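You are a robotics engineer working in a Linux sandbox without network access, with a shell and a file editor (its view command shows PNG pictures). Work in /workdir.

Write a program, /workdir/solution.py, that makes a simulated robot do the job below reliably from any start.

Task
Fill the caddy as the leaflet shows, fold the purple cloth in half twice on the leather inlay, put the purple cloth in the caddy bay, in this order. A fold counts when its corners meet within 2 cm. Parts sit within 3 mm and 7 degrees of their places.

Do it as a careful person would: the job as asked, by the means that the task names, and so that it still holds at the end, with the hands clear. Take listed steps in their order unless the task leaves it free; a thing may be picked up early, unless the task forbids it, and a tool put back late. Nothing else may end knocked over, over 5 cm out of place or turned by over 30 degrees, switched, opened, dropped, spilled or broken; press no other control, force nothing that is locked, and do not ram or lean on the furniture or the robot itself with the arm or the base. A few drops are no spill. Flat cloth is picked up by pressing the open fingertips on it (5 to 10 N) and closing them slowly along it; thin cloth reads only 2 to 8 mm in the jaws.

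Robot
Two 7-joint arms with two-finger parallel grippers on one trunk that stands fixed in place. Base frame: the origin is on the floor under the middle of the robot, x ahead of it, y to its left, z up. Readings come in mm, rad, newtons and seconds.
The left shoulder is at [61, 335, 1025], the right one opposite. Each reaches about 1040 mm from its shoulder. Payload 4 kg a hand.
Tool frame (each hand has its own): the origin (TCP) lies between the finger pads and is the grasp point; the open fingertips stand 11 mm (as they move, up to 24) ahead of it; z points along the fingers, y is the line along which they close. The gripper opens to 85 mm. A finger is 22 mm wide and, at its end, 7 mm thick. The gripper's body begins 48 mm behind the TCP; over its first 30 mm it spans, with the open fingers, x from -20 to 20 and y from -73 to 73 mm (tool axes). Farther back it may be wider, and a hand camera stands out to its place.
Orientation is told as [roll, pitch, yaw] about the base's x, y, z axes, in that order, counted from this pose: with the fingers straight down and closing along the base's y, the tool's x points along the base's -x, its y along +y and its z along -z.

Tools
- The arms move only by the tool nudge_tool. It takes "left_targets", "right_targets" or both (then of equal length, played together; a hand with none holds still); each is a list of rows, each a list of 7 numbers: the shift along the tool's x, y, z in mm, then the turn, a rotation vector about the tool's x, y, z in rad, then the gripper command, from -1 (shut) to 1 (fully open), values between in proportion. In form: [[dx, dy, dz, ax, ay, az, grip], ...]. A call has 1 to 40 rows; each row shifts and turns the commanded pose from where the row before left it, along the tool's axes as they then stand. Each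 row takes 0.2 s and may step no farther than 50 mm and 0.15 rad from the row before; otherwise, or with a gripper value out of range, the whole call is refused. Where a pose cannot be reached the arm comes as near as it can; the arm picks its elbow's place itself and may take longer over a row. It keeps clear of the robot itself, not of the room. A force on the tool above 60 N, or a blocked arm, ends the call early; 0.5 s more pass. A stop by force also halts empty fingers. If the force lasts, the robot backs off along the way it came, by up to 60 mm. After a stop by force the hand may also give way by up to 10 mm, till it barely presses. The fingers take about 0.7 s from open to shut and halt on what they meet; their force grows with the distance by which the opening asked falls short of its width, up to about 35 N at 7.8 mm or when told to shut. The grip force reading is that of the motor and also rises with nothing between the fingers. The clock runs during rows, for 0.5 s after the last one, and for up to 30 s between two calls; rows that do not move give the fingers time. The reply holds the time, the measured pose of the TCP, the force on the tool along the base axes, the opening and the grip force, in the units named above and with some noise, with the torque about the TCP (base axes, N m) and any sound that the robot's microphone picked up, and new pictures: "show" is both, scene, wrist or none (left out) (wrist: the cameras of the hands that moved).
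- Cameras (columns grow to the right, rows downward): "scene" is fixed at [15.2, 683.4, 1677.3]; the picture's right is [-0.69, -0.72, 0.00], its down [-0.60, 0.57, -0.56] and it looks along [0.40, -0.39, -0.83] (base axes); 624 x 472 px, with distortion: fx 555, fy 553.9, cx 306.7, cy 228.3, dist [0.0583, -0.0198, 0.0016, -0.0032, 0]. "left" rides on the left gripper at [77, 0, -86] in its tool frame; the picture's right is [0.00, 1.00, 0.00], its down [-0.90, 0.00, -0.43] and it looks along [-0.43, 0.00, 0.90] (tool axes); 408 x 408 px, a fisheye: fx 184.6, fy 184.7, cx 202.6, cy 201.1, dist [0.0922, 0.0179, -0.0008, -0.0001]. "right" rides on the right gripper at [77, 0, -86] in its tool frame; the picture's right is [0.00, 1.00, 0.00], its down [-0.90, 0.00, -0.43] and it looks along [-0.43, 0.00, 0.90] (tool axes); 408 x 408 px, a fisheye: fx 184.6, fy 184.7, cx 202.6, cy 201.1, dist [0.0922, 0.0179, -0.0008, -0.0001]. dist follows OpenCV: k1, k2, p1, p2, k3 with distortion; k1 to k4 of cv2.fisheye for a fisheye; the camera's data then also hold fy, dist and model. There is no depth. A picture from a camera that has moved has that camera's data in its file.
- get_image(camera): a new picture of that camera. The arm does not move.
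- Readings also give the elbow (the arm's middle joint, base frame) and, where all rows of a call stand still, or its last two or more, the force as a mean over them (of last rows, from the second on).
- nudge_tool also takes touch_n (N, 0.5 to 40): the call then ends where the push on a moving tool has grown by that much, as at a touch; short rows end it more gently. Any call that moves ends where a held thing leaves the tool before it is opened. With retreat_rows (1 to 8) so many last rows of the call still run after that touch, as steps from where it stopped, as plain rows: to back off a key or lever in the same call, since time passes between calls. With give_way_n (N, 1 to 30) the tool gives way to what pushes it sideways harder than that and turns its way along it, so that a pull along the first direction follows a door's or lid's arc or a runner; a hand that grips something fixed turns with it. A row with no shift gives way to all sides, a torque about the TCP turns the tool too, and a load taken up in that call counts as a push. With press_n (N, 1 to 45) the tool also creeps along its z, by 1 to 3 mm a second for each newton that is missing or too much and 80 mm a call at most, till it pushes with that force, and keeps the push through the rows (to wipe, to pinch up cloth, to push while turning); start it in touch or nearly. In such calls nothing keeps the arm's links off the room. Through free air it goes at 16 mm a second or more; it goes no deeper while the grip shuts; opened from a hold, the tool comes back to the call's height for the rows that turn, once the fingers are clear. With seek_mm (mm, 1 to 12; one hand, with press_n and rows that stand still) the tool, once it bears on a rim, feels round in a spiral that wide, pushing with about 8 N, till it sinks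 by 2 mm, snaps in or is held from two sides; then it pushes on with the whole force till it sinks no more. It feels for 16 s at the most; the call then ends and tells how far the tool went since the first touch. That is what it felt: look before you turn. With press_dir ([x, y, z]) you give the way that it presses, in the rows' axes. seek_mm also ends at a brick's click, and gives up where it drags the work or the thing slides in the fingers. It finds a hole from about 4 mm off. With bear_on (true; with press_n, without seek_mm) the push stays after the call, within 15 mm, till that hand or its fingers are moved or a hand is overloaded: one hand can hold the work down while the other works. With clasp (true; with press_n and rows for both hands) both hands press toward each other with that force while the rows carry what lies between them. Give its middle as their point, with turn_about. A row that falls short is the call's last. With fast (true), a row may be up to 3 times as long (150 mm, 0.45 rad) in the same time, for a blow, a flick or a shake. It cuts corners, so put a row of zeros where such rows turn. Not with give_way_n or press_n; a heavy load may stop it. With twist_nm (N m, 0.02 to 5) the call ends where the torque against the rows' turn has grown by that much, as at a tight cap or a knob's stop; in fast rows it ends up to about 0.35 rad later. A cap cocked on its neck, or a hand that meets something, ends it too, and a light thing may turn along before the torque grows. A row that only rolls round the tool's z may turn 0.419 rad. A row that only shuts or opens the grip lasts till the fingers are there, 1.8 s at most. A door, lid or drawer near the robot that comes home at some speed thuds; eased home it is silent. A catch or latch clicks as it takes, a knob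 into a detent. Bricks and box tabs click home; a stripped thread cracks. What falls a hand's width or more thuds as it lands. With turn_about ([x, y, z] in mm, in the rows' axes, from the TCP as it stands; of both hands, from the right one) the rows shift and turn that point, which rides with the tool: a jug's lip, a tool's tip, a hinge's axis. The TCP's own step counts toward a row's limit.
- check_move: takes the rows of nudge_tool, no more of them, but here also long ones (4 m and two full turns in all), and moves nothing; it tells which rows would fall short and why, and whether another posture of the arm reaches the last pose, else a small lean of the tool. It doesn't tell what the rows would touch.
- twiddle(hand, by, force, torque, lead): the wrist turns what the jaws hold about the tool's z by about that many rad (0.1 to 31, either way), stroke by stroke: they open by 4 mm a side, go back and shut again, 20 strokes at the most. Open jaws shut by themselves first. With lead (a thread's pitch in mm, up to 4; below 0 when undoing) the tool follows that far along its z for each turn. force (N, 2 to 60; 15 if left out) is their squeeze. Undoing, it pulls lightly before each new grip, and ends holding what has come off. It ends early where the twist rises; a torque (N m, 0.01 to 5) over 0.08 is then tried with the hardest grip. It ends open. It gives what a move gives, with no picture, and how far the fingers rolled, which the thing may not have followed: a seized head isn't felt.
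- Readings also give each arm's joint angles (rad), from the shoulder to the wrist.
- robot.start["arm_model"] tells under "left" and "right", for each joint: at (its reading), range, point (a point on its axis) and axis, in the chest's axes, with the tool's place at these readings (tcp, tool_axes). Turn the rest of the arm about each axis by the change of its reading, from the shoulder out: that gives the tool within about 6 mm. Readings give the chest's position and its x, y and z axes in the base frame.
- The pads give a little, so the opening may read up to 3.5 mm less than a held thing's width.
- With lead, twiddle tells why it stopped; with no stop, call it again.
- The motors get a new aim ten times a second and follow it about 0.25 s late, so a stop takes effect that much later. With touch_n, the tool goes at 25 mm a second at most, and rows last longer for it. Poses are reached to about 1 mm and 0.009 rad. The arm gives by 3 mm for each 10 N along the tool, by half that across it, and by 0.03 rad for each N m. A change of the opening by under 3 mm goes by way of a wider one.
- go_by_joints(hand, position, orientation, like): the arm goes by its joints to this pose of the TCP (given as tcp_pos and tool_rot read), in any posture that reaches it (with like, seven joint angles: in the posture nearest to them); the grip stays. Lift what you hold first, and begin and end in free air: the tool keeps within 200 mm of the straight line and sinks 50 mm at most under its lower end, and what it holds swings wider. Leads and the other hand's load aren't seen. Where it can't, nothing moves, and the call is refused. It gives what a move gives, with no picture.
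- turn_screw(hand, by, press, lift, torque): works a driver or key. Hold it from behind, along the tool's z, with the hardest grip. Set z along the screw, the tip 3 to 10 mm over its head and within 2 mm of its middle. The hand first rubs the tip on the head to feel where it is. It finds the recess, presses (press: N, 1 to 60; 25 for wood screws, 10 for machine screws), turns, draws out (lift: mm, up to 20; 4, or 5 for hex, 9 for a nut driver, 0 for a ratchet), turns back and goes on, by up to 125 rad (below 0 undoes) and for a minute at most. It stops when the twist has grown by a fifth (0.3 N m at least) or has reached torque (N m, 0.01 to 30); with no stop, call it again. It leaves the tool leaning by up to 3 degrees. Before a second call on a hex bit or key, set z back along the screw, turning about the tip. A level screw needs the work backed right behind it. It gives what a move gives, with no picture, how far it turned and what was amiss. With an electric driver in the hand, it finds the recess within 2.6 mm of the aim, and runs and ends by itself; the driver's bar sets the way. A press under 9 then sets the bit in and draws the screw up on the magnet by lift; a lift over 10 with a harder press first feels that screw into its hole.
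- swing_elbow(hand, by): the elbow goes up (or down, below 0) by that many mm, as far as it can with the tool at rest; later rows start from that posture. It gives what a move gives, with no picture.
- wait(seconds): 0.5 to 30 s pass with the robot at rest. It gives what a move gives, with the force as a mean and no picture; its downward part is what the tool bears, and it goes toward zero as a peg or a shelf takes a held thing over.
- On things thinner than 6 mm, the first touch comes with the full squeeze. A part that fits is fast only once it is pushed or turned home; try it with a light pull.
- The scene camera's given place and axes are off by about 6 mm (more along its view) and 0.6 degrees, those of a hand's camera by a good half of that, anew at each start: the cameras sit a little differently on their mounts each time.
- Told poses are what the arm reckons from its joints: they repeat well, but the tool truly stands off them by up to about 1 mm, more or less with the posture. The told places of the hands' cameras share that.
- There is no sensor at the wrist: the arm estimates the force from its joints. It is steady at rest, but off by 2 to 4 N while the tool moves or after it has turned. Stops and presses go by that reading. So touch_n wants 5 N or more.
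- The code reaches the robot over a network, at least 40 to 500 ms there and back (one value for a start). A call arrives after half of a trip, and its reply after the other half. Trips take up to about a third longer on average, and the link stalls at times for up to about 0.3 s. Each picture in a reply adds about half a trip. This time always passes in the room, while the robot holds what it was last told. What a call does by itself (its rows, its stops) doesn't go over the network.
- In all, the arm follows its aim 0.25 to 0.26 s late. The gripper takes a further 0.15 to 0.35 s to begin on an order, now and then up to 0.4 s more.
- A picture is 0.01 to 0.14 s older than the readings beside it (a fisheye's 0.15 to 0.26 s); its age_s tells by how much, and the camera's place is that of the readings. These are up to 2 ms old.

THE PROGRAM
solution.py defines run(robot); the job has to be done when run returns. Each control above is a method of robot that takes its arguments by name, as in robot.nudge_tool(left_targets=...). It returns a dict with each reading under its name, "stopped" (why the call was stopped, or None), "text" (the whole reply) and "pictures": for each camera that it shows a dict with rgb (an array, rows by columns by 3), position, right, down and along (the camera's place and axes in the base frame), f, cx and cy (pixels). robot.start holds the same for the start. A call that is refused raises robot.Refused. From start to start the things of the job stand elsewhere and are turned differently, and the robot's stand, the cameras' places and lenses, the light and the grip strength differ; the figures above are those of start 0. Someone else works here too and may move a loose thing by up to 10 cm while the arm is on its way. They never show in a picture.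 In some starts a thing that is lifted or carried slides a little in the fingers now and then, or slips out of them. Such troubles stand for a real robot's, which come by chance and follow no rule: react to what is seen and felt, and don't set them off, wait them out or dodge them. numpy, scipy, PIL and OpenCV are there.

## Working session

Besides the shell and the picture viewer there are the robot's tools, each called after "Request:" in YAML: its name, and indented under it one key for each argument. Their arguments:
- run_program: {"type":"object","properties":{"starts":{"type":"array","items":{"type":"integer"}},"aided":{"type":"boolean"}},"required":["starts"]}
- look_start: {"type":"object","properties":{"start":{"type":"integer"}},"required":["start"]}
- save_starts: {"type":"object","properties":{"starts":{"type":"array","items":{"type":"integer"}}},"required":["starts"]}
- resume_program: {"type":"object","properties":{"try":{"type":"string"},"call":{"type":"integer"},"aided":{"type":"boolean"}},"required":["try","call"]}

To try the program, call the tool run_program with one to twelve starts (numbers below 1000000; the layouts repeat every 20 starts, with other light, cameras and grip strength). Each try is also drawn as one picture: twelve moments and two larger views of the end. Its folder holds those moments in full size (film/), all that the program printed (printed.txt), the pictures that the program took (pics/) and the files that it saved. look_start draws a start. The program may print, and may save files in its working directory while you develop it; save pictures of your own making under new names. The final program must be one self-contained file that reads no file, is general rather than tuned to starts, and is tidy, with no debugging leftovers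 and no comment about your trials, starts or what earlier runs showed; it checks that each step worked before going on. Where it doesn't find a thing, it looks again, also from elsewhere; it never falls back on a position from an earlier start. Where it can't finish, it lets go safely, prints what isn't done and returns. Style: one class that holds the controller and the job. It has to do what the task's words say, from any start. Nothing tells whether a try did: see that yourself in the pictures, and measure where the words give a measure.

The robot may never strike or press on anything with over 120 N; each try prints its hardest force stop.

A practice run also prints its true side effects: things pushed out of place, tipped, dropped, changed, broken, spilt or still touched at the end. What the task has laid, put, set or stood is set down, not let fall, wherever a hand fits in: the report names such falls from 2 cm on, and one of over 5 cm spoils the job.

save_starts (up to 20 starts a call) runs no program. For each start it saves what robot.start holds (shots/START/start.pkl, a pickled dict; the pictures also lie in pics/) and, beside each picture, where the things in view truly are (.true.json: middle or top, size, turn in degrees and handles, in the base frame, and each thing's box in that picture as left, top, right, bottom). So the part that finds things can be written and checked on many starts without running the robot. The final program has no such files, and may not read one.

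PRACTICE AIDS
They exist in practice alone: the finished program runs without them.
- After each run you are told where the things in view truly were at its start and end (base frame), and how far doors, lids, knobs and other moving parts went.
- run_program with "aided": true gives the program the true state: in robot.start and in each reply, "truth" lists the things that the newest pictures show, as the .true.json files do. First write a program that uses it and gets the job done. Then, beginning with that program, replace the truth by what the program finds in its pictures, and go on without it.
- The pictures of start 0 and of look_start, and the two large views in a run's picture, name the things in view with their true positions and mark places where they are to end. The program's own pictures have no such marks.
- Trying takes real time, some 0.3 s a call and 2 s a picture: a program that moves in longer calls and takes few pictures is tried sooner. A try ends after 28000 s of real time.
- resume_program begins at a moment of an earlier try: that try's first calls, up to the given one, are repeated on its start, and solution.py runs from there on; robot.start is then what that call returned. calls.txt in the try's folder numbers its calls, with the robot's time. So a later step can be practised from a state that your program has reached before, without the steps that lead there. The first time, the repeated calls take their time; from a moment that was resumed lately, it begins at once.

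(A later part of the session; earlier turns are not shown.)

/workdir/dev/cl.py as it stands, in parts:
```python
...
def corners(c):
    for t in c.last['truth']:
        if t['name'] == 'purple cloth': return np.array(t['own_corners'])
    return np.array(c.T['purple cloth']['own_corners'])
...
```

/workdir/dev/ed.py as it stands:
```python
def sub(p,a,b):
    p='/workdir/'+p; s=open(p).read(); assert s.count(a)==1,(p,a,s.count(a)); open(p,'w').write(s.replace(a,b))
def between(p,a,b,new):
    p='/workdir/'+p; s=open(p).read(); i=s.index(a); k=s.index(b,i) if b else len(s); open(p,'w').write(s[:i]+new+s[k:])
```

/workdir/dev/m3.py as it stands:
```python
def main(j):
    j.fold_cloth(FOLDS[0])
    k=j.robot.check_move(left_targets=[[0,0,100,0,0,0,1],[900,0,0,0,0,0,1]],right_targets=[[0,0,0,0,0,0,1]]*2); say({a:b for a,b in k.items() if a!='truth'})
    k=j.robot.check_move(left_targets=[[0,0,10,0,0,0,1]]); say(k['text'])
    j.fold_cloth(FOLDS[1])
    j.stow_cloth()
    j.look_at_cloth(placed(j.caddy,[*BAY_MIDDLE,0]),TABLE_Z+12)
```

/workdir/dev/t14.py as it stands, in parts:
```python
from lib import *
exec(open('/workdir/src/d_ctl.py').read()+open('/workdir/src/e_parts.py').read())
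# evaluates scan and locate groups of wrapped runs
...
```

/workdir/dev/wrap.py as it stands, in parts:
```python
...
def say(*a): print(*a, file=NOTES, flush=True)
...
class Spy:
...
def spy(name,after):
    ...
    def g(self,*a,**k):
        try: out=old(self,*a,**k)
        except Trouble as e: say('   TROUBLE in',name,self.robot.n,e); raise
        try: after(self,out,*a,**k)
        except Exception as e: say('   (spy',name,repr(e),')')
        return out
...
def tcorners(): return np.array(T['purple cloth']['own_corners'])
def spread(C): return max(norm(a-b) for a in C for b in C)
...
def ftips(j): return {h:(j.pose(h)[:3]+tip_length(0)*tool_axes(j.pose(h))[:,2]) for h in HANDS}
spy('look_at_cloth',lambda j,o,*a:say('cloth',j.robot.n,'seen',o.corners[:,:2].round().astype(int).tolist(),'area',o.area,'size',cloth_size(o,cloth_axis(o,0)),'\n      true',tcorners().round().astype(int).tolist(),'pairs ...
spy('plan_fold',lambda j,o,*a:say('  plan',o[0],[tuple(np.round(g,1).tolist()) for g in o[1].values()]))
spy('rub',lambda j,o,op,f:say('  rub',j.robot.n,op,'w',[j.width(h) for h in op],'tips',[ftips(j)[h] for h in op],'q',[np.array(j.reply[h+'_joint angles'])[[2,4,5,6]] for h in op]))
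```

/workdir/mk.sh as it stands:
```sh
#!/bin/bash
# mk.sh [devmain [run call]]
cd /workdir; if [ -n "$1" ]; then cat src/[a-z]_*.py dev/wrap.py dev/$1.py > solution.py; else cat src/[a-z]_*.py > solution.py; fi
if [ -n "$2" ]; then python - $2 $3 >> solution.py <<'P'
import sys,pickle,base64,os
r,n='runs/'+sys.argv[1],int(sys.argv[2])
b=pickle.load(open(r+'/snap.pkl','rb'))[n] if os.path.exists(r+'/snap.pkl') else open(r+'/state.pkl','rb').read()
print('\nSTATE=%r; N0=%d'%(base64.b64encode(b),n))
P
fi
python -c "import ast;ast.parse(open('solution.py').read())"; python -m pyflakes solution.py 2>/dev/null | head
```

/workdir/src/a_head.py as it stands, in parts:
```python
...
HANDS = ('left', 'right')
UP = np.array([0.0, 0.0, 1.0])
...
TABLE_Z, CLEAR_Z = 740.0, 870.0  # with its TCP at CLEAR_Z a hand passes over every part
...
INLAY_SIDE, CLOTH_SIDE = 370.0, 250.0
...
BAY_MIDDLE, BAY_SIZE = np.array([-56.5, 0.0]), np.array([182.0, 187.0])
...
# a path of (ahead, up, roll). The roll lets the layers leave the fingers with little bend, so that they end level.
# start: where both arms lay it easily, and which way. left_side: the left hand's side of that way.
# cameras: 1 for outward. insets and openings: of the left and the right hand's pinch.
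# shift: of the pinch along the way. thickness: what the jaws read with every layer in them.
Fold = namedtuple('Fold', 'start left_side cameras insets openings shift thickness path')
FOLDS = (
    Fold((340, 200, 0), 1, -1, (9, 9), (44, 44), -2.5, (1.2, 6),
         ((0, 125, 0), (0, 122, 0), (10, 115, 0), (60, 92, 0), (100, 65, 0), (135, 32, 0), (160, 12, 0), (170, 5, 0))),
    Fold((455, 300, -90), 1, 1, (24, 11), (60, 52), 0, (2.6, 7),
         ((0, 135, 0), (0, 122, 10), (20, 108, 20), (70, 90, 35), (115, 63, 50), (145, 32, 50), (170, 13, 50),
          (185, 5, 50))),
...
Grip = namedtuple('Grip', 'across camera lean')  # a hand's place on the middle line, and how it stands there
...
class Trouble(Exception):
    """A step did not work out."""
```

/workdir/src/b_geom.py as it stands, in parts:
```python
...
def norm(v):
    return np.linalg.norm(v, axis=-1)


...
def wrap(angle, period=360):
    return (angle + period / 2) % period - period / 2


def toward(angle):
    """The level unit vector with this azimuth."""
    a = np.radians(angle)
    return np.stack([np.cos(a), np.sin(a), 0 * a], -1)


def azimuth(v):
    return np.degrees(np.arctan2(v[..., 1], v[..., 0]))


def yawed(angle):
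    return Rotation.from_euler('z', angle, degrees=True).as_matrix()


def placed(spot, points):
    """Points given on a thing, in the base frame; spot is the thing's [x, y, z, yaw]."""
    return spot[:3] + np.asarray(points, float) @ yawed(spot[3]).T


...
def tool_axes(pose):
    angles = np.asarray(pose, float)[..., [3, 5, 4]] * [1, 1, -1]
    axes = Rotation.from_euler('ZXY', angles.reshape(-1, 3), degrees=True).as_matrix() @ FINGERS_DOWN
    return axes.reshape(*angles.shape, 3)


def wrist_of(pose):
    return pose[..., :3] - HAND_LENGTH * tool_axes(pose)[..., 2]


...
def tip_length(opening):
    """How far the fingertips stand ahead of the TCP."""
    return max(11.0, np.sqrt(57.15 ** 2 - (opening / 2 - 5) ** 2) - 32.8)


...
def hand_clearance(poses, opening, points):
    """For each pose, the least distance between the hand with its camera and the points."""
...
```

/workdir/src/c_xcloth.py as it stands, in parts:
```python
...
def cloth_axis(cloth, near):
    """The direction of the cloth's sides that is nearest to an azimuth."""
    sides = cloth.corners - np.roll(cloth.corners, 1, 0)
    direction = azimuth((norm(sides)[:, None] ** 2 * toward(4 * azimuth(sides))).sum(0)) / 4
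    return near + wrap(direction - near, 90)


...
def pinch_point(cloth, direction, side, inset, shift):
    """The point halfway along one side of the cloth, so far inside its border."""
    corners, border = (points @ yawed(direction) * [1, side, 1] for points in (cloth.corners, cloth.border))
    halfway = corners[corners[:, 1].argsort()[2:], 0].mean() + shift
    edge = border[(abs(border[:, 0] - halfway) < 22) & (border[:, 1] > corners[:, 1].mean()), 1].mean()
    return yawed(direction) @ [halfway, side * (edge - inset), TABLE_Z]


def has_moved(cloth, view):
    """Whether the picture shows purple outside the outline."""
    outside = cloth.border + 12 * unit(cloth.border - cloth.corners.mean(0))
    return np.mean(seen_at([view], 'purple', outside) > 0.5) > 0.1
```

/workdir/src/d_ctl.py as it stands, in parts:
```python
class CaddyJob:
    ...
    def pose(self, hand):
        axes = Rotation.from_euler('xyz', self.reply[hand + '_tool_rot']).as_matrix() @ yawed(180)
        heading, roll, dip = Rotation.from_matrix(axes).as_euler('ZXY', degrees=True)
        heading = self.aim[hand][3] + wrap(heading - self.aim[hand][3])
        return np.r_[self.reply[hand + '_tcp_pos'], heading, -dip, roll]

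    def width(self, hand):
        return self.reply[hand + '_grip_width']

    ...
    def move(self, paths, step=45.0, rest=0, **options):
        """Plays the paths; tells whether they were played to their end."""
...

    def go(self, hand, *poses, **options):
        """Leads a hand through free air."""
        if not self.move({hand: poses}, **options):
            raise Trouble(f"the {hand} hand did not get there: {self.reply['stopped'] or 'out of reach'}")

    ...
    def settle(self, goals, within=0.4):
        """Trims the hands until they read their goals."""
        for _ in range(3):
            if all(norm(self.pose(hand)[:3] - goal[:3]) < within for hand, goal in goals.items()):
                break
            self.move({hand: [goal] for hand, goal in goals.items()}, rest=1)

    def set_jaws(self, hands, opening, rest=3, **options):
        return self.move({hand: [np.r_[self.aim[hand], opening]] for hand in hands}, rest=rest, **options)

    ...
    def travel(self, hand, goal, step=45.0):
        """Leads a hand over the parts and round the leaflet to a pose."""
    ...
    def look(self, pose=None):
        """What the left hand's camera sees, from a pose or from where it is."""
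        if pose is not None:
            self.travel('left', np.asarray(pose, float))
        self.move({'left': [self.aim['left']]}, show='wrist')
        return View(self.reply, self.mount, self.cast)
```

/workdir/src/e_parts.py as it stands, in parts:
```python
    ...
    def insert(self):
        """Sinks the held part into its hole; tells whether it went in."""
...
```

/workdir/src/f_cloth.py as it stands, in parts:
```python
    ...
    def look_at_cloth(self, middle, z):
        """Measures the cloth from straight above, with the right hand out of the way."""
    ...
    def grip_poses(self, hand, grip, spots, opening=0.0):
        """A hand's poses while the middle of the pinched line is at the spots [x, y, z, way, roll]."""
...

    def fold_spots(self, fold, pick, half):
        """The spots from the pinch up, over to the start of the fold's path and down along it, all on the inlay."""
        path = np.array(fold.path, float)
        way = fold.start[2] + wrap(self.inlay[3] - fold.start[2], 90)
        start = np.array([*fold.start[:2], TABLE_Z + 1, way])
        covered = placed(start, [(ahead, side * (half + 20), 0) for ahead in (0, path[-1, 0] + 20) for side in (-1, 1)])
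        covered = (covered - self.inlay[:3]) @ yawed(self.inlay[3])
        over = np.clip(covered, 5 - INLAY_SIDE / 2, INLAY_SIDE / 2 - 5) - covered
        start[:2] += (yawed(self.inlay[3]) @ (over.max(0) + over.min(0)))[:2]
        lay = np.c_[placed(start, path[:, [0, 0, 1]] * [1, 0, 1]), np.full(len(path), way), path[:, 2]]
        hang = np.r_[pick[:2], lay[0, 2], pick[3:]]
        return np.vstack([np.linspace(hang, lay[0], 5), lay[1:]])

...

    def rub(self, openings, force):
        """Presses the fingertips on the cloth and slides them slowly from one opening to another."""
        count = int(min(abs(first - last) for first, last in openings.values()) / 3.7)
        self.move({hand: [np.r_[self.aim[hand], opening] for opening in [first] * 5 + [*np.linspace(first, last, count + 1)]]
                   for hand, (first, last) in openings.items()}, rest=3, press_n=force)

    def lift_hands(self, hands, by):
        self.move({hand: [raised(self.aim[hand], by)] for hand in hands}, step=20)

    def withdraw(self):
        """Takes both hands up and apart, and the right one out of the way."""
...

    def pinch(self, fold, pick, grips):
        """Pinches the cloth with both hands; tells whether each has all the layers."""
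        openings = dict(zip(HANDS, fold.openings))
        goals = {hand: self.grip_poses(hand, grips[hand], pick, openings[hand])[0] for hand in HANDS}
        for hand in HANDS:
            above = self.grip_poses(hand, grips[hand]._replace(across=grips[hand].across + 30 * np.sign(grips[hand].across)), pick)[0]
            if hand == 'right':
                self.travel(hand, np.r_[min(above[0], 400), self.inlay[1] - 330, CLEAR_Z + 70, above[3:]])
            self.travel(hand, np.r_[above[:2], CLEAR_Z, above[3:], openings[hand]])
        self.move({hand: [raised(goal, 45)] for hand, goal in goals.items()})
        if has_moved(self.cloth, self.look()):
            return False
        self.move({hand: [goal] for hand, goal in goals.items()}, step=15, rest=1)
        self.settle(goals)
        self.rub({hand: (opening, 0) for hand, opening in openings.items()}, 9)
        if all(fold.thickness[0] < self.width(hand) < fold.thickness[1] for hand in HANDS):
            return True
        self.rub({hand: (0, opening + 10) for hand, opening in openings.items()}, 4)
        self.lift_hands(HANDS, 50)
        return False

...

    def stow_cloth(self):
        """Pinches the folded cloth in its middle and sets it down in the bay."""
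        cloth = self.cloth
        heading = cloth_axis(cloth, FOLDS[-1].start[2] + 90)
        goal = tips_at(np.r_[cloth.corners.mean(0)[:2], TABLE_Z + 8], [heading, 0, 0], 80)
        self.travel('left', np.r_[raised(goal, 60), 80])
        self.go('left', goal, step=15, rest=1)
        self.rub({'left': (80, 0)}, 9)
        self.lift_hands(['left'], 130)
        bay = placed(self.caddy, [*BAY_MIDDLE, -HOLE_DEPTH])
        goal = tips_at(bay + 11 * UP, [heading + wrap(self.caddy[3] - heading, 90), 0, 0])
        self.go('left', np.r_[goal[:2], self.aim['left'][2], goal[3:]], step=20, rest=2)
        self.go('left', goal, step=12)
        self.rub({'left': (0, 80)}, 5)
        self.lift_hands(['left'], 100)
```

```bash
cd /workdir; cat $(ls -d runs/* | tail -1)/notes.txt | cut -c1-190
```

```text
1 -90 10 420 220 23 every row is in reach
1 -90 10 420 300 23 every row is in reach
1 -90 10 455 220 23 left: row 23 (row 23: joint 6 at its end; short by 17.0 mm and 0.017 rad; no clear posture reaches the last pose from here; it does with the tool turned by [-0.175, -0.14
1 -90 10 455 300 23 every row is in reach
1 -90 10 455 350 23 right: row 16 (row 16: joint 4 at its end; short by 28.0 mm; another posture of the arm reaches the last pose)
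1 -90 10 500 220 23 left: row 21, 22, 23 (row 21: joint 6 at its end; short by 33.0 mm; no clear posture reaches the last pose from here; it does with the tool turned by [0.0, -0.332, -0.401
1 -90 10 500 300 23 every row is in reach
1 -90 10 540 220 23 left: row 20, 21, 22, 23 (row 20: the arm would meet the other arm; short by 22.0 mm and 0.105 rad; no clear posture reaches the last pose from here; it does with the too
1 -90 10 540 300 23 left: row 22, 23 (row 22: joint 6 at its end; short by 10.0 mm; no clear posture reaches the last pose from here; it does with the tool turned by [-0.175, -0.14, -0.122] 
1 -70 10 420 220 24 left: row 21, 22, 23, 24 (row 21: joint 6 at its end; short by 5.0 mm and 0.035 rad; no clear posture reaches the last pose from here; it does with the tool turned by [-0
1 -70 10 420 300 24 left: row 24 (row 24: joint 6 at its end; short by 12.0 mm and 0.017 rad; no clear posture reaches the last pose from here; it does with the tool turned by [-0.122, -0.19
1 -70 10 455 220 24 left: row 21, 22, 23, 24 (row 21: joint 6 at its end; short by 21.0 mm and 0.087 rad; no clear posture reaches the last pose from here; it does with the tool turned by [-
1 -70 10 455 300 24 left: row 22, 23, 24 (row 22: joint 6 at its end; short by 11.0 mm and 0.017 rad; no clear posture reaches the last pose from here; it does with the tool turned by [0.122
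1 -70 10 455 350 24 left: row 24 (row 24: joint 6 at its end; short by 14.0 mm; no clear posture reaches the last pose from here; it does with the tool turned by [-0.122, -0.192, -0.122] rad
1 -70 10 500 220 24 left: row 21, 22, 23, 24 (row 21: joint 6 at its end; short by 44.0 mm and 0.192 rad; no clear posture reaches the last pose from here)
1 -70 10 500 300 24 left: row 21, 22, 23, 24 (row 21: joint 6 at its end; short by 16.0 mm and 0.07 rad; no clear posture reaches the last pose from here; it does with the tool turned by [-0
1 -70 10 540 220 24 left: row 20, 21, 22, 23, 24 (row 20: joint 6 at its end; short by 9.0 mm and 0.035 rad; no clear posture reaches the last pose from here)
1 -70 10 540 300 24 left: row 21, 22, 23, 24 (row 21: joint 6 at its end; short by 40.0 mm and 0.175 rad; no clear posture reaches the last pose from here)
1 -110 10 420 220 22 right: row 21, 22 (row 21: joint 4 at its end; short by 9.0 mm; no clear posture reaches the last pose from here; it does with the tool turned by [-0.227, 0.122, -0.035]
1 -110 10 420 300 22 every row is in reach
1 -110 10 455 220 22 every row is in reach
1 -110 10 455 300 22 right: row 15 (row 15: joint 4 at its end; short by 15.0 mm; another posture of the arm reaches the last pose)
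1 -110 10 455 350 22 right: row 11, 15, 16 (row 11: the arm would meet the other arm; short by 10.0 mm; another posture of the arm reaches the last pose)
1 -110 10 500 220 22 every row is in reach
1 -110 10 500 300 22 right: row 15 (row 15: joint 4 at its end; short by 35.0 mm; another posture of the arm reaches the last pose)
1 -110 10 540 220 22 every row is in reach
1 -110 10 540 300 22 right: row 15, 16 (row 15: joint 4 at its end; short by 55.0 mm; another posture of the arm reaches the last pose)
1 -130 10 420 220 21 every row is in reach
1 -130 10 420 300 21 right: row 10, 14, 15 (row 10: the arm would meet the other arm; short by 15.0 mm; another posture of the arm reaches the last pose)
1 -130 10 455 220 21 every row is in reach
1 -130 10 455 300 21 right: row 10, 14, 15 (row 10: the arm would meet the other arm; short by 6.0 mm; another posture of the arm reaches the last pose)
1 -130 10 455 350 21 left: row 17 (row 17: the arm would meet the other arm; short by 10.0 mm and 0.035 rad; another posture of the arm reaches the last pose) | right: row 10, 11, 12, 13, 14
1 -130 10 500 220 21 left: row 18 (row 18: the arm would meet the other arm; short by 16.0 mm and 0.07 rad; another posture of the arm reaches the last pose)
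1 -130 10 500 300 21 right: row 10, 14, 15 (row 10: the arm would meet the other arm; short by 9.0 mm; another posture of the arm reaches the last pose)
1 -130 10 540 220 21 right: row 9, 10, 11, 14, 18, 19, 20, 21 (row 9: the arm would meet the other arm; short by 11.0 mm; another posture of the arm reaches the last pose)
1 -130 10 540 300 21 right: row 9, 10, 11, 13, 14, 15, 18, 19, 20, 21 (row 9: the arm would meet the other arm; short by 23.0 mm; another posture of the arm reaches the last pose)
-1 -90 10 420 220 23 right: row 16 (row 16: joint 4 at its end; short by 5.0 mm; another posture of the arm reaches the last pose)
-1 -90 10 420 300 23 right: row 12, 15, 16, 17 (row 12: joint 4 at its end; short by 24.0 mm; another posture of the arm reaches the last pose)
-1 -90 10 455 220 23 right: row 16, 17 (row 16: joint 4 at its end; short by 36.0 mm; another posture of the arm reaches the last pose)
-1 -90 10 455 300 23 right: row 12, 13, 14, 15, 16, 17, 18 (row 12: joint 4 at its end; short by 51.0 mm; another posture of the arm reaches the last pose)
-1 -90 10 455 350 23 right: row 12, 13, 14, 15, 16, 17, 18 (row 12: joint 4 at its end; short by 91.0 mm; another posture of the arm reaches the last pose)
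-1 -90 10 500 220 23 left: row 19 (row 19: the arm would meet the other arm; short by 56.0 mm and 0.244 rad; another posture of the arm reaches the last pose) | right: row 12, 15, 16, 17 (ro
-1 -90 10 500 300 23 right: row 12, 13, 14, 15, 16, 17, 18 (row 12: joint 4 at its end; short by 84.0 mm; another posture of the arm reaches the last pose)
-1 -90 10 540 220 23 right: row 12, 13, 14, 15, 16, 17, 18 (row 12: joint 4 at its end; short by 61.0 mm; another posture of the arm reaches the last pose)
-1 -90 10 540 300 23 right: row 12, 13, 14, 15, 16, 17, 18 (row 12: joint 4 at its end; short by 114.0 mm; another posture of the arm reaches the last pose)
-1 -130 10 420 220 21 left: row 17, 18, 19, 20, 21 (row 17: the arm would meet the robot's body; short by 20.0 mm and 0.087 rad; another posture of the arm reaches the last pose) | right: ro
-1 -130 10 420 300 21 left: row 17, 18, 19, 20, 21 (row 17: joint 4 at its end; short by 40.0 mm and 0.175 rad; another posture of the arm reaches the last pose)
-1 -130 10 455 220 21 left: row 18, 19, 20, 21 (row 18: the arm would meet the robot's body; short by 49.0 mm and 0.209 rad; another posture of the arm reaches the last pose)
-1 -130 10 455 300 21 left: row 17, 18, 19, 20, 21 (row 17: joint 4, 7 at its end; short by 29.0 mm and 0.122 rad; another posture of the arm reaches the last pose) | right: row 14 (row 14: 
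-1 -130 10 455 350 21 left: row 17, 18, 19, 20, 21 (row 17: joint 4 at its end; short by 46.0 mm and 0.192 rad; another posture of the arm reaches the last pose) | right: row 14, 15 (row 14:
-1 -130 10 500 220 21 left: row 18, 19, 20, 21 (row 18: the arm would meet the robot's body; short by 39.0 mm and 0.157 rad; another posture of the arm reaches the last pose)
-1 -130 10 500 300 21 left: row 18, 19, 20, 21 (row 18: the arm would meet the robot's body; short by 28.0 mm and 0.122 rad; another posture of the arm reaches the last pose) | right: row 14
-1 -130 10 540 220 21 left: row 18, 19, 20, 21 (row 18: the arm would meet the robot's body; short by 18.0 mm and 0.087 rad; another posture of the arm reaches the last pose) | right: row 14
-1 -130 10 540 300 21 left: row 19, 20, 21 (row 19: the arm would meet the robot's body; short by 43.0 mm; another posture of the arm reaches the last pose) | right: row 14, 15 (row 14: join
-1 -160 10 420 220 20 left: row 16, 17, 18, 19, 20 (row 16: joint 4 at its end; short by 57.0 mm and 0.244 rad; no clear posture reaches the last pose from here; it does with the tool turned
-1 -160 10 420 300 20 left: row 16, 17, 18, 19, 20 (row 16: joint 4 at its end; short by 58.0 mm and 0.244 rad; no clear posture reaches the last pose from here) | right: row 17, 18, 19, 20 
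-1 -160 10 455 220 20 left: row 16, 17, 18, 19, 20 (row 16: joint 4 at its end; short by 42.0 mm and 0.175 rad; no clear posture reaches the last pose from here; it does with the tool turned
-1 -160 10 455 300 20 left: row 16, 17, 18, 19, 20 (row 16: joint 4 at its end; short by 48.0 mm and 0.209 rad; no clear posture reaches the last pose from here; it does with the tool turned
-1 -160 10 455 350 20 left: row 16, 17, 18, 19, 20 (row 16: joint 4 at its end; short by 44.0 mm and 0.192 rad; no clear posture reaches the last pose from here) | right: row 13, 18, 19, 20 
-1 -160 10 500 220 20 left: row 16, 17, 18, 19, 20 (row 16: joint 4 at its end; short by 19.0 mm and 0.087 rad; no clear posture reaches the last pose from here; it does with the tool turned
-1 -160 10 500 300 20 left: row 16, 17, 18, 19, 20 (row 16: joint 4 at its end; short by 26.0 mm and 0.122 rad; no clear posture reaches the last pose from here; it does with the tool turned
-1 -160 10 540 220 20 left: row 17, 18, 19, 20 (row 17: joint 4 at its end; short by 57.0 mm and 0.244 rad; no clear posture reaches the last pose from here; it does with the tool turned by 
-1 -160 10 540 300 20 left: row 16, 17, 18, 19, 20 (row 16: joint 4 at its end; short by 9.0 mm and 0.035 rad; no clear posture reaches the last pose from here; it does with the tool turned 
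-1 180 10 420 220 19 left: row 15, 16, 17, 18, 19 (row 15: joint 4 at its end; short by 48.0 mm and 0.209 rad; no clear posture reaches the last pose from here) | right: row 15, 16, 17, 18, 
-1 180 10 420 300 19 left: row 15, 16, 17, 18, 19 (row 15: joint 4 at its end; short by 44.0 mm and 0.192 rad; no clear posture reaches the last pose from here) | right: row 15, 16, 17, 18, 
-1 180 10 455 220 19 left: row 15, 16, 17, 18, 19 (row 15: the arm can't take that pose from this posture; short by 44.0 mm and 0.192 rad; no clear posture reaches the last pose from here) |
-1 180 10 455 300 19 left: row 15, 16, 17, 18, 19 (row 15: joint 4 at its end; short by 29.0 mm and 0.14 rad; no clear posture reaches the last pose from here; it does with the tool turned b
-1 180 10 455 350 19 left: row 15, 16, 17, 18, 19 (row 15: joint 4 at its end; short by 22.0 mm and 0.105 rad; no clear posture reaches the last pose from here; it does with the tool turned 
-1 180 10 500 220 19 left: row 15, 16, 17, 18, 19 (row 15: joint 4 at its end; short by 19.0 mm and 0.087 rad; no clear posture reaches the last pose from here) | right: row 16, 17, 18, 19 (
-1 180 10 500 300 19 left: row 15, 16, 17, 18, 19 (row 15: joint 4 at its end; short by 15.0 mm and 0.07 rad; no clear posture reaches the last pose from here; it does with the tool turned b
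-1 180 10 540 220 19 left: row 16, 17, 18, 19 (row 16: joint 4 at its end; short by 58.0 mm and 0.262 rad; no clear posture reaches the last pose from here) | right: row 16, 17, 18, 19 (row 
-1 180 10 540 300 19 left: row 16, 17, 18, 19 (row 16: joint 4 at its end; short by 57.0 mm and 0.244 rad; no clear posture reaches the last pose from here; it does with the tool turned by [
end 269 429.0 elbow 0 0
```

```bash
cd /workdir/dev; python - <<'P'
from ed import *
sub('src/a_head.py',"""    Fold((455, 300, -90), 1, 1, (24, 11), (60, 52), 0, (2.6, 7),
         ((0, 135, 0), (0, 122, 10), (20, 108, 20),""","""    Fold((445, 290, -95), 1, 1, (24, 11), (60, 52), 0, (2.6, 7),
         ((0, 135, 15), (0, 122, 15), (20, 108, 20),""")
sub('src/d_ctl.py',"    def go(self, hand,","""    def in_reach(self, paths):
        rows, _ = self.rows(paths, 150, 0.4)
        return 'short' not in self.robot.check_move(**{hand + '_targets': rows[hand] for hand in paths})['text']

    def go(self, hand,""")
between('src/f_cloth.py',"    def fold_spots(","    def rub(",'''    def grip_paths(self, grips, spots):
        return {hand: self.grip_poses(hand, grip, spots) for hand, grip in grips.items()}

    def lay_spots(self, fold, half, change=(0, 0, 0)):
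        """The spots of a fold's path, as near to its start as they can be with all of the cloth on the inlay."""
        path = np.array(fold.path, float)
        start = np.insert(np.add(fold.start, change), 2, TABLE_Z + 1).astype(float)
        covered = placed(start, [(ahead, side * (half + 20), 0) for ahead in (0, path[-1, 0] + 20) for side in (-1, 1)])
        covered = (covered - self.inlay[:3]) @ yawed(self.inlay[3])
        over = np.clip(covered, 5 - INLAY_SIDE / 2, INLAY_SIDE / 2 - 5) - covered
        start[:2] += (yawed(self.inlay[3]) @ (over.max(0) + over.min(0)))[:2]
        return np.c_[placed(start, path[:, [0, 0, 1]] * [1, 0, 1]), np.full(len(path), start[3]), path[:, 2]]

    def lift_spots(self, pick, lay):
        """The spots from the pinch straight up and over to the start of the path."""
        return np.vstack([pick + [0, 0, 12, 0, 0], np.linspace(np.r_[pick[:2], lay[0, 2], pick[3:]], lay[0], 4)])

    def pinched_line(self, fold, points):
        """The spot halfway between the hands' points, and how far from it they are."""
        line = (points['left'] - points['right'])[:2]
        way = fold.start[2] + wrap(azimuth(line) - 90 - fold.start[2])
        return np.r_[(points['left'] + points['right'])[:2] / 2, TABLE_Z + 4, way, 0], norm(line) / 2

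    def plan_pinch(self, fold):
        """The spot where the cloth is pinched, and each hand's grip, leaning outward no more than its reach asks."""
        direction = cloth_axis(self.cloth, fold.start[2])
        pick, half = self.pinched_line(fold, {hand: pinch_point(self.cloth, direction, side, inset, fold.shift)
                                              for hand, side, inset in zip(HANDS, (1, -1), fold.insets)})
        spots, grips = self.lift_spots(pick, self.lay_spots(fold, half)), {}
        for hand, side in zip(HANDS, (1, -1)):
            for lean in range(10, 36, 5):
                grips[hand] = Grip(side * half, fold.cameras, lean)
                if norm(wrist_of(self.grip_poses(hand, grips[hand], spots)) - self.shoulder[hand]).max() < 690:
                    break
        return pick, grips

    def plan_lay(self, fold, pick, grips):
        """A path for the fold that both arms can follow from where they are."""
        obstacles = self.obstacles(None)
        for change in sorted(product((0, -30, 30, 60), (0, -30, 30, -60), (0, -8, 8, -16)), key=lambda c: norm(np.multiply(c, [1, 1, 3]))):
            lay = self.lay_spots(fold, abs(grips['left'].across), change)
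            paths = self.grip_paths(grips, np.vstack([pick, self.lift_spots(pick, lay)[1:], lay[1:]]))
            if min(hand_clearance(path, 24, obstacles).min() for path in paths.values()) > 5 and self.in_reach(paths):
                return lay
        raise Trouble('the arms cannot lay the cloth down together')

''')
between('src/f_cloth.py',"    def pinch(self","    def stow_cloth(",'''    def hover(self, fold, pick, grips):
        """Brings the hands, one after the other, to a little above their pinches."""
        for (hand, grip), opening in zip(grips.items(), fold.openings):
            above = self.grip_poses(hand, grip._replace(across=grip.across + 30 * np.sign(grip.across)), pick)[0]
            if hand == 'right':
                self.travel(hand, np.r_[min(above[0], 400), self.inlay[1] - 330, CLEAR_Z + 70, above[3:]])
            self.travel(hand, np.r_[above[:2], CLEAR_Z, above[3:], opening])
        if not self.move(self.grip_paths(grips, pick + [0, 0, 45, 0, 0])):
            raise Trouble('the hands do not get to the cloth')

    def pinch(self, fold, pick, grips):
        """Pinches the cloth with both hands; tells whether each has all the layers."""
        openings = dict(zip(HANDS, fold.openings))
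        goals = {hand: self.grip_poses(hand, grips[hand], pick, openings[hand])[0] for hand in HANDS}
        self.move({hand: [goal] for hand, goal in goals.items()}, step=15, rest=1)
        self.settle(goals)
        self.rub({hand: (opening, 0) for hand, opening in openings.items()}, 9)
        if all(fold.thickness[0] < self.width(hand) < fold.thickness[1] for hand in HANDS):
            return True
        self.rub({hand: (0, opening + 10) for hand, opening in openings.items()}, 4)
        self.lift_hands(HANDS, 50)
        return False

    def lay(self, fold, grips, lay):
        """Lifts the pinched cloth, lays it down double and lets go."""
        tips = {hand: self.pose(hand)[:3] + tip_length(0) * tool_axes(self.pose(hand))[:, 2] for hand in HANDS}
        pick, half = self.pinched_line(fold, tips)
        grips = {hand: grip._replace(across=np.sign(grip.across) * (half - 1.5)) for hand, grip in grips.items()}
        for spots, rest in ((self.lift_spots(pick, lay), 2), (lay[1:], 0)):
            whole = self.move(self.grip_paths(grips, spots), step=15, rest=rest)
        self.set_jaws(HANDS, 24)
        slant = np.sin(np.radians(lay[-1, 4])) * toward(lay[-1, 3])
        away = [lay[-1] + [*(ahead * slant + up * UP), 0, -up * lay[-1, 4] / 250] for ahead, up in ((32, 25), (52, 70))]
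        self.move(self.grip_paths(grips, away), step=12)

    def fold_cloth(self, fold):
        for _ in range(5):
            self.look_at_cloth(self.cloth and self.cloth.corners.mean(0), TABLE_Z + 3)
            pick, grips = self.plan_pinch(fold)
            self.hover(fold, pick, grips)
            lay = self.plan_lay(fold, pick, grips)
            if not has_moved(self.cloth, self.look()) and self.pinch(fold, pick, grips):
                self.lay(fold, grips, lay)
                self.withdraw()
                self.look_at_cloth(lay[-1, :3] - 48 * toward(lay[-1, 3]), TABLE_Z + 5)
                return
            self.withdraw()
        raise Trouble('the fingers do not get hold of the cloth')

''')
sub('src/a_head.py',"""# start: where both arms lay it easily, and which way. left_side: the left hand's side of that way.""","""# start: where both arms lay it easily, and which way; the left hand is on the left of that way.""")
sub('src/a_head.py',"'start left_side cameras","'start cameras")
sub('src/a_head.py',"(340, 200, 0), 1, -1","(340, 200, 0), -1")
sub('src/a_head.py',"(445, 290, -95), 1, 1","(445, 290, -95), 1")
sub('dev/wrap.py',"spy('plan_fold',","spy('plan_lay',lambda j,o,*a:say('  lay',j.robot.n,o[0],o[-1]))\nspy('plan_pinch',")
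open('/workdir/dev/m3.py','w').write('''def main(j):
    j.fold_cloth(FOLDS[1])
    j.stow_cloth()
    j.look_at_cloth(placed(j.caddy,[*BAY_MIDDLE,0]),TABLE_Z+12)
''')
P
cd ..; ./mk.sh m3 035_start147 197
```

```text
(no output)
```

Request:
resume_program:
  try: "035_start147"
  call: 197
  aided: true

```text
start 147: the program ran to its end; ended at 724 s after 94 calls; force stops 0; side effects: none; picture: runs/037_start147/film.png
truly, at the start (base frame, mm): silver dip jar middle [546.0, 80.0, 765.0], turned 39.0 degrees; polish bottle middle [414.0, -145.0, 780.0], turned 62.0 degrees; rinse bottle middle [444.0, -1.0, 781.0], turned -11.0 degrees; rouge stick middle [530.0, -162.0, 769.0], turned -5.0 degrees; swab tube middle [344.0, 130.0, 772.0], turned -26.0 degrees; wax stick middle [320.0, -91.0, 770.0], turned -119.0 degrees; dusting brush middle [717.0, 21.0, 776.0], turned 35.0 degrees; purple cloth middle [583.0, 235.0, 740.0], its own corners [[432.0, 339.0, 741.0], [476.0, 93.0, 741.0], [725.0, 135.0, 741.0], [680.0, 380.0, 742.0]], 100% lying open; leather inlay top [520.0, 230.0, 740.0], turned -90.0 degrees; caddy bay top [458.0, 520.0, 745.0], turned -90.0 degrees; caddy middle [515.0, 520.0, 754.0], turned -90.0 degrees
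truly, at the end (base frame, mm): silver dip jar middle [639.0, 580.0, 770.0], turned 45.0 degrees; polish bottle middle [641.0, 517.0, 785.0], turned 12.0 degrees; rouge stick middle [580.0, 586.0, 774.0], turned 22.0 degrees; swab tube middle [580.0, 539.0, 777.0], turned -59.0 degrees; wax stick middle [581.0, 493.0, 775.0], turned -88.0 degrees; dusting brush middle [581.0, 451.0, 781.0], turned 118.0 degrees; purple cloth middle [470.0, 216.0, 744.0], its own corners [[428.0, 343.0, 742.0], [400.0, 113.0, 741.0], [418.0, 101.0, 741.0], [444.0, 340.0, 741.0]], 46% lying open; leather inlay top [520.0, 230.0, 740.0], turned -90.0 degrees; caddy bay top [458.0, 520.0, 745.0], turned -90.0 degrees; grey goods tray middle [515.0, -45.0, 745.0], turned -90.0 degrees; silver care set leaflet middle [862.0, 253.0, 873.0], turned -91.0 degrees; caddy middle [515.0, 520.0, 754.0], turned -90.0 degrees
Traceback (most recent call last):
  File "solution.py", line 1228, in run
    try: main(j)
         ~~~~^^^
  File "solution.py", line 1243, in main
    j.fold_cloth(FOLDS[1])
    ~~~~~~~~~~~~^^^^^^^^^^
  File "solution.py", line 1140, in fold_cloth
    raise Trouble('the fingers do not get hold of the cloth')
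<run_path>.Trouble: the fingers do not get hold of the cloth
```

```bash
cd /workdir; cat $(ls -d runs/* | tail -1)/notes.txt | cut -c1-290
```

```text
cloth 199 seen [[521, 72], [524, 325], [401, 329], [403, 83]] area 30247.5 size [128.4 256.5] 
      true [[398, 332, 742], [400, 82, 741], [405, 79, 741], [407, 328, 741]] pairs [  5.8   9.9 246.1 249.  250.  253.1]
  plan [453.3 202.2 744.  -94.3   0. ] [(44.8, 1.0, 10.0), (-44.8, 1.0, 10.0)]
  lay 205 [445. 290. 876. -95.  15.] [428.9 105.7 746.  -95.   50. ]
  rub 211 {'left': (60, 0), 'right': (52, 0)} w [2.4, 2.8] tips [array([498.1, 197.7, 743.1]), array([411.7, 206.8, 742.6])] q [array([ 0.1, -0.2,  0.9, -0. ]), array([-0.5,  0.7,  1. ,  1.6])]
  rub 212 {'left': (0, 70), 'right': (0, 62)} w [70.4, 62.0] tips [array([496.2, 199.1, 735.8]), array([410.9, 206.1, 736.8])] q [array([ 0.1, -0.2,  0.9, -0. ]), array([-0.4,  0.7,  1. ,  1.6])]
   joints right 217 [-1.148, 0.133, -0.632, 1.716, -0.009, 1.171, 0.529]
cloth 219 seen [[517, 77], [526, 326], [403, 332], [399, 91]] area 29774.0 size [128.8 252.9] 
      true [[400, 335, 742], [396, 90, 741], [406, 83, 741], [408, 330, 741]] pairs [  9.5  12.2 240.3 245.  247.  252.1]
  plan [454.1 206.7 744.  -95.8   0. ] [(43.9, 1.0, 10.0), (-43.9, 1.0, 10.0)]
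  lay 225 [445. 290. 876. -95.  15.] [428.9 105.7 746.  -95.   50. ]
  rub 228 {'left': (60, 0), 'right': (52, 0)} w [2.4, 3.2] tips [array([497.9, 200.9, 743.3]), array([414.9, 212. , 743. ])] q [array([ 0.1, -0.2,  0.9, -0. ]), array([-0.5,  0.7,  1. ,  1.6])]
  rub 229 {'left': (0, 70), 'right': (0, 62)} w [70.8, 62.8] tips [array([496.6, 201.9, 737.1]), array([411.2, 210.9, 741.4])] q [array([ 0.1, -0.2,  0.9, -0. ]), array([-0.5,  0.7,  1. ,  1.6])]
   joints right 234 [-1.15, 0.138, -0.639, 1.71, -0.009, 1.171, 0.527]
cloth 236 seen [[514, 85], [526, 323], [402, 326], [399, 104]] area 28240.0 size [130.  241.6] 
      true [[400, 329, 742], [390, 109, 741], [406, 91, 741], [411, 331, 741]] pairs [ 11.2  24.1 220.2 223.  238.1 240.1]
  plan [453.5 209.9 744.  -96.5   0. ] [(42.5, 1.0, 10.0), (-42.5, 1.0, 10.0)]
  lay 242 [445. 290. 876. -95.  15.] [428.9 105.7 746.  -95.   50. ]
  rub 245 {'left': (60, 0), 'right': (52, 0)} w [2.4, 2.4] tips [array([495.1, 204.1, 743.5]), array([414.1, 215.2, 742.9])] q [array([ 0.1, -0.1,  0.9, -0.1]), array([-0.4,  0.6,  1. ,  1.6])]
  rub 246 {'left': (0, 70), 'right': (0, 62)} w [70.4, 62.8] tips [array([494.7, 205.2, 735.3]), array([412.8, 214.4, 736.6])] q [array([ 0.1, -0.1,  0.9, -0.1]), array([-0.4,  0.6,  1. ,  1.6])]
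   joints right 251 [-1.15, 0.126, -0.635, 1.714, -0.012, 1.169, 0.532]
cloth 253 seen [[517, 93], [540, 312], [418, 333], [397, 113]] area 27046.5 size [132.8 238.2] 
      true [[416, 336, 742], [394, 112, 741], [409, 98, 741], [432, 339, 741]] pairs [ 16.3  20.5 225.1 230.2 238.1 242.1]
  plan [ 456.   213.9  744.  -101.     0. ] [(41.2, 1.0, 10.0), (-41.2, 1.0, 10.0)]
  lay 259 [445. 290. 876. -95.  15.] [428.9 105.7 746.  -95.   50. ]
  rub 265 {'left': (60, 0), 'right': (52, 0)} w [2.4, 2.8] tips [array([497.1, 205.4, 743.2]), array([417.8, 222.3, 742.1])] q [array([ 0. , -0.1,  0.9, -0. ]), array([-0.5,  0.7,  1.1,  1.5])]
  rub 266 {'left': (0, 70), 'right': (0, 62)} w [70.8, 62.4] tips [array([494.8, 206.3, 735.5]), array([416.9, 221.8, 736.9])] q [array([ 0. , -0.1,  0.8, -0. ]), array([-0.5,  0.7,  1.1,  1.5])]
   joints right 271 [-1.127, 0.126, -0.604, 1.717, -0.019, 1.166, 0.538]
cloth 273 seen [[521, 97], [545, 312], [425, 339], [400, 112]] area 27190.5 size [136.  241.4] 
      true [[423, 343, 742], [398, 110, 741], [413, 100, 741], [438, 344, 741]] pairs [ 15.1  18.  234.3 237.4 243.2 245.3]
  plan [ 457.3  216.9  744.  -100.7    0. ] [(42.1, 1.0, 10.0), (-42.1, 1.0, 10.0)]
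  lay 279 [445. 290. 876. -95.  15.] [428.9 105.7 746.  -95.   50. ]
  rub 285 {'left': (60, 0), 'right': (52, 0)} w [2.4, 2.8] tips [array([498.3, 209.6, 743.3]), array([418.7, 225.5, 742.5])] q [array([-0.2,  0.1,  0.9, -0.2]), array([-0.5,  0.7,  1.1,  1.5])]
  rub 286 {'left': (0, 70), 'right': (0, 62)} w [70.4, 62.4] tips [array([496.6, 209.4, 736.1]), array([417.3, 224.8, 737.8])] q [array([-0.2,  0.1,  0.9, -0.2]), array([-0.5,  0.7,  1.1,  1.5])]
   joints right 291 [-1.112, 0.133, -0.592, 1.714, -0.019, 1.169, 0.539]
Traceback (most recent call last):
  File "solution.py", line 1228, in run
    try: main(j)
         ~~~~^^^
  File "solution.py", line 1243, in main
    j.fold_cloth(FOLDS[1])
    ~~~~~~~~~~~~^^^^^^^^^^
  File "solution.py", line 1140, in fold_cloth
    raise Trouble('the fingers do not get hold of the cloth')
<run_path>.Trouble: the fingers do not get hold of the cloth

end 291 723.5 elbow 79.19999999999999 273
```

```bash
cd /workdir; cat > dev/m5.py <<'P'
def peek(j,tag):
    r=j.robot.get_image(camera='left'); C=tcorners(); t=ftips(j); m=(t['left']+t['right'])/2
    way=azimuth(t['left']-t['right'])-90
    say('  ',tag,'w',j.width('left'),j.width('right'),((C-m)@yawed(way)).round().astype(int).tolist(),'spread %.0f'%spread(C),T['purple cloth'].get('open'))
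def main(j):
    fold=FOLDS[1]._replace(thickness=(1,8))
    pick,grips=j.plan_pinch(fold); lay=j.lay_spots(fold,abs(grips['left'].across))
    j.pinch(fold,pick,grips); peek(j,'pinch'); j.robot.get_image(camera='right')
    tips=ftips(j); pick,half=j.pinched_line(fold,tips)
    grips={h:g._replace(across=np.sign(g.across)*(half-1.5)) for h,g in grips.items()}
    j.move(j.grip_paths(grips,j.lift_spots(pick,lay)),step=15,rest=2); peek(j,'hang'); j.robot.get_image(camera='right')
    j.move(j.grip_paths(grips,lay[1:]),step=15); peek(j,'laid'); j.robot.get_image(camera='right')
    j.set_jaws(HANDS,24); peek(j,'open')
    slant = np.sin(np.radians(lay[-1, 4])) * toward(lay[-1, 3])
    away = [lay[-1] + [*(ahead * slant + up * UP), 0, -up * lay[-1, 4] / 250] for ahead, up in ((32, 25), (52, 70))]
    j.move(j.grip_paths(grips, away), step=12); peek(j,'away')
    j.withdraw(); j.look_at_cloth(lay[-1, :3] - 48 * toward(lay[-1, 3]), TABLE_Z + 5)
    j.stow_cloth()
    j.look_at_cloth(placed(j.caddy,[*BAY_MIDDLE,0]),TABLE_Z+12)
P
./mk.sh m5 037_start147 205
```

```text
(no output)
```

Request:
resume_program:
  try: "037_start147"
  call: 205
  aided: true

```text
start 147: the program ran to its end; ended at 466 s after 6 calls; force stops 0; side effects: care cloth is still touched; picture: runs/038_start147/film.png
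truly, at the start (base frame, mm): silver dip jar middle [546.0, 80.0, 765.0], turned 39.0 degrees; polish bottle middle [414.0, -145.0, 780.0], turned 62.0 degrees; rinse bottle middle [444.0, -1.0, 781.0], turned -11.0 degrees; rouge stick middle [530.0, -162.0, 769.0], turned -5.0 degrees; swab tube middle [344.0, 130.0, 772.0], turned -26.0 degrees; wax stick middle [320.0, -91.0, 770.0], turned -119.0 degrees; dusting brush middle [717.0, 21.0, 776.0], turned 35.0 degrees; purple cloth middle [583.0, 235.0, 740.0], its own corners [[432.0, 339.0, 741.0], [476.0, 93.0, 741.0], [725.0, 135.0, 741.0], [680.0, 380.0, 742.0]], 100% lying open; leather inlay top [520.0, 230.0, 740.0], turned -90.0 degrees; caddy bay top [458.0, 520.0, 745.0], turned -90.0 degrees; caddy middle [515.0, 520.0, 754.0], turned -90.0 degrees
truly, at the end (base frame, mm): silver dip jar middle [639.0, 580.0, 770.0], turned 45.0 degrees; polish bottle middle [641.0, 517.0, 785.0], turned 12.0 degrees; rinse bottle middle [641.0, 458.0, 782.0], turned -18.0 degrees; rouge stick middle [580.0, 586.0, 774.0], turned 22.0 degrees; swab tube middle [580.0, 539.0, 777.0], turned -59.0 degrees; wax stick middle [581.0, 493.0, 775.0], turned -88.0 degrees; dusting brush middle [581.0, 451.0, 781.0], turned 118.0 degrees; purple cloth middle [463.0, 204.0, 743.0], its own corners [[404.0, 316.0, 742.0], [406.0, 102.0, 741.0], [409.0, 99.0, 741.0], [411.0, 311.0, 741.0]], 45% lying open; leather inlay top [520.0, 230.0, 740.0], turned -90.0 degrees; caddy bay top [458.0, 520.0, 745.0], turned -90.0 degrees; grey goods tray middle [515.0, -45.0, 745.0], turned -90.0 degrees; caddy middle [515.0, 520.0, 754.0], turned -90.0 degrees; silver care set leaflet middle [862.0, 253.0, 873.0], turned -91.0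 degrees
y", line 1228, in run
    try: main(j)
         ~~~~^^^
  File "solution.py", line 1249, in main
    j.pinch(fold,pick,grips); peek(j,'pinch'); j.robot.get_image(camera='right')
                              ~~~~^^^^^^^^^^^
  File "solution.py", line 1243, in peek
    r=j.robot.get_image(camera='left'); C=tcorners(); t=ftips(j); m=(t['left']+t['right'])/2
  File "solution.py", line 1205, in f
    if j and j.inlay is not None and rep['left_elbow'][1]-j.inlay[1]>s.far: s.far=rep['left_elbow'][1]-j.inlay[1]; s.farn=s.n
                                     ~~~^^^^^^^^^^^^^^
KeyError: 'left_elbow'
```

```bash
cd /workdir; R=$(ls -d runs/* | tail -1); cat $R/notes.txt | cut -c1-290; ls $R/pics | grep png; cat dev/sheet.py
```

```text
  plan [453.3 202.2 744.  -94.3   0. ] [(44.8, 1.0, 10.0), (-44.8, 1.0, 10.0)]
  rub 210 {'left': (60, 0), 'right': (52, 0)} w [3.2, 2.8] tips [array([497.9, 198.2, 742.7]), array([411.6, 207.2, 742.6])] q [array([ 0.1, -0.2,  0.9, -0. ]), array([-0.5,  0.7,  1. ,  1.6])]
Traceback (most recent call last):
  File "solution.py", line 1228, in run
    try: main(j)
         ~~~~^^^
  File "solution.py", line 1249, in main
    j.pinch(fold,pick,grips); peek(j,'pinch'); j.robot.get_image(camera='right')
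                              ~~~~^^^^^^^^^^^
  File "solution.py", line 1243, in peek
    r=j.robot.get_image(camera='left'); C=tcorners(); t=ftips(j); m=(t['left']+t['right'])/2
  File "solution.py", line 1205, in f
    if j and j.inlay is not None and rep['left_elbow'][1]-j.inlay[1]>s.far: s.far=rep['left_elbow'][1]-j.inlay[1]; s.farn=s.n
                                     ~~~^^^^^^^^^^^^^^
KeyError: 'left_elbow'

end 211 465.3 elbow 0 0
255_left.png
import sys, pickle, cv2, numpy as np
def sheet(ims, fn, cols=3, scale=1.0, names=None):
    out=[]
    for i,im in enumerate(ims):
        im=np.ascontiguousarray(im)
        if scale!=1: im=cv2.resize(im,None,fx=scale,fy=scale,interpolation=cv2.INTER_CUBIC if scale>1 else cv2.INTER_AREA)
        else: im=im.copy()
        if names: cv2.putText(im,str(names[i]),(4,16),0,0.55,(255,255,0),2)
        out.append(im)
    H=max(o.shape[0] for o in out); W=max(o.shape[1] for o in out)
    out=[np.pad(o,((0,H-o.shape[0]),(0,W-o.shape[1]),(0,0))) for o in out]
    while len(out)%cols: out.append(np.zeros_like(out[0]))
    cv2.imwrite(fn,np.vstack([np.hstack(out[i:i+cols]) for i in range(0,len(out),cols)])[...,::-1])
if __name__=='__main__':
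    L=pickle.load(open(sys.argv[1],'rb'))
    cols=int(sys.argv[2]); sc=float(sys.argv[3]); pats=sys.argv[4:]
    ims=[];names=[]
    for n,r in L:
        if pats and not any(p in n for p in pats): continue
        for c,p in r['pictures'].items(): ims.append(p['rgb']); names.append(n)
    sheet(ims,'/workdir/v/a.png',cols,sc,names)
```

```bash
cd /workdir; python - <<'P'
s=open('dev/m5.py').read()
s=s.replace("r=j.robot.get_image(camera='left'); ","j.move({h:[j.aim[h]] for h in HANDS},show='wrist'); ").replace("; j.robot.get_image(camera='right')","")
open('dev/m5.py','w').write(s)
P
./mk.sh m5 037_start147 205
```

```text
(no output)
```

Request:
resume_program:
  try: "037_start147"
  call: 205
  aided: true

```text
start 147: the program ran to its end; ended at 544 s after 30 calls; force stops 0; side effects: none; picture: runs/039_start147/film.png
truly, at the start (base frame, mm): silver dip jar middle [546.0, 80.0, 765.0], turned 39.0 degrees; polish bottle middle [414.0, -145.0, 780.0], turned 62.0 degrees; rinse bottle middle [444.0, -1.0, 781.0], turned -11.0 degrees; rouge stick middle [530.0, -162.0, 769.0], turned -5.0 degrees; swab tube middle [344.0, 130.0, 772.0], turned -26.0 degrees; wax stick middle [320.0, -91.0, 770.0], turned -119.0 degrees; dusting brush middle [717.0, 21.0, 776.0], turned 35.0 degrees; purple cloth middle [583.0, 235.0, 740.0], its own corners [[432.0, 339.0, 741.0], [476.0, 93.0, 741.0], [725.0, 135.0, 741.0], [680.0, 380.0, 742.0]], 100% lying open; leather inlay top [520.0, 230.0, 740.0], turned -90.0 degrees; caddy bay top [458.0, 520.0, 745.0], turned -90.0 degrees; caddy middle [515.0, 520.0, 754.0], turned -90.0 degrees
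truly, at the end (base frame, mm): silver dip jar middle [639.0, 580.0, 770.0], turned 45.0 degrees; polish bottle middle [641.0, 517.0, 785.0], turned 12.0 degrees; rinse bottle middle [641.0, 458.0, 782.0], turned -18.0 degrees; rouge stick middle [580.0, 586.0, 774.0], turned 22.0 degrees; swab tube middle [580.0, 539.0, 777.0], turned -59.0 degrees; wax stick middle [581.0, 493.0, 775.0], turned -88.0 degrees; dusting brush middle [581.0, 451.0, 781.0], turned 118.0 degrees; purple cloth middle [463.0, 526.0, 751.0], its own corners [[412.0, 585.0, 748.0], [415.0, 586.0, 746.0], [431.0, 587.0, 747.0], [420.0, 594.0, 746.0]], 26% lying open; leather inlay top [520.0, 230.0, 740.0], turned -90.0 degrees; caddy bay top [458.0, 520.0, 745.0], turned -90.0 degrees; caddy middle [515.0, 520.0, 754.0], turned -90.0 degrees
```

```bash
cd /workdir; R=$(ls -d runs/* | tail -1); cat $R/notes.txt | cut -c1-290; python dev/sheet.py $R/log.pkl 4 0.85
```

```text
  plan [453.3 202.2 744.  -94.3   0. ] [(44.8, 1.0, 10.0), (-44.8, 1.0, 10.0)]
  rub 210 {'left': (60, 0), 'right': (52, 0)} w [2.8, 2.8] tips [array([497.7, 198.4, 743. ]), array([410.9, 207.5, 742.8])] q [array([ 0.1, -0.2,  0.9, -0. ]), array([-0.4,  0.7,  1. ,  1.6])]
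   pinch w 2.8 2.8 [[-104, -67, -1], [107, -35, -2], [109, -33, -2], [-96, -61, -2]] spread 215 None
   hang w 2.8 2.8 [[-19, -46, -108], [9, -36, -108], [2, -30, -113], [-14, -48, -111]] spread 30 None
   laid w 2.8 2.8 [[-110, -51, -10], [-100, -40, -11], [-110, -29, -11], [-111, -50, -11]] spread 22 None
   open w 24.0 24.0 [[-110, -52, -10], [-100, -41, -11], [-109, -30, -11], [-110, -51, -11]] spread 22 None
   away w 24.0 24.0 [[-151, -51, -79], [-141, -40, -80], [-150, -28, -80], [-151, -50, -80]] spread 22 None
   joints right 223 [-1.168, 0.143, -0.663, 1.707, 0.002, 1.173, 0.518]
cloth 225 seen [[495, 86], [491, 215], [390, 218], [377, 97]] area 14680.5 size [124.5 135.9] 
      true [[388, 221, 742], [398, 210, 741], [410, 218, 741], [389, 221, 741]] pairs [ 1.4 14.2 14.4 14.9 21.2 22.2]
  rub 228 {'left': (80, 0)} w [4.0] tips [array([438.5, 152.7, 744.1])] q [array([-0.1,  0.1,  0.5, -0.5])]
  rub 232 {'left': (0, 80)} w [80.4] tips [array([458.4, 517.8, 737.9])] q [array([-0. ,  0. ,  0.5,  0.4])]
cloth 235 seen [[517, 466], [537, 574], [420, 588], [401, 472]] area 14186.5 size [128.3 125.3] 
      true [[412, 585, 748], [415, 586, 746], [431, 587, 747], [420, 594, 746]] pairs [ 3.7  9.4 12.2 13.1 16.1 19.1]
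end 235 544.1 elbow 227.10000000000002 232
```

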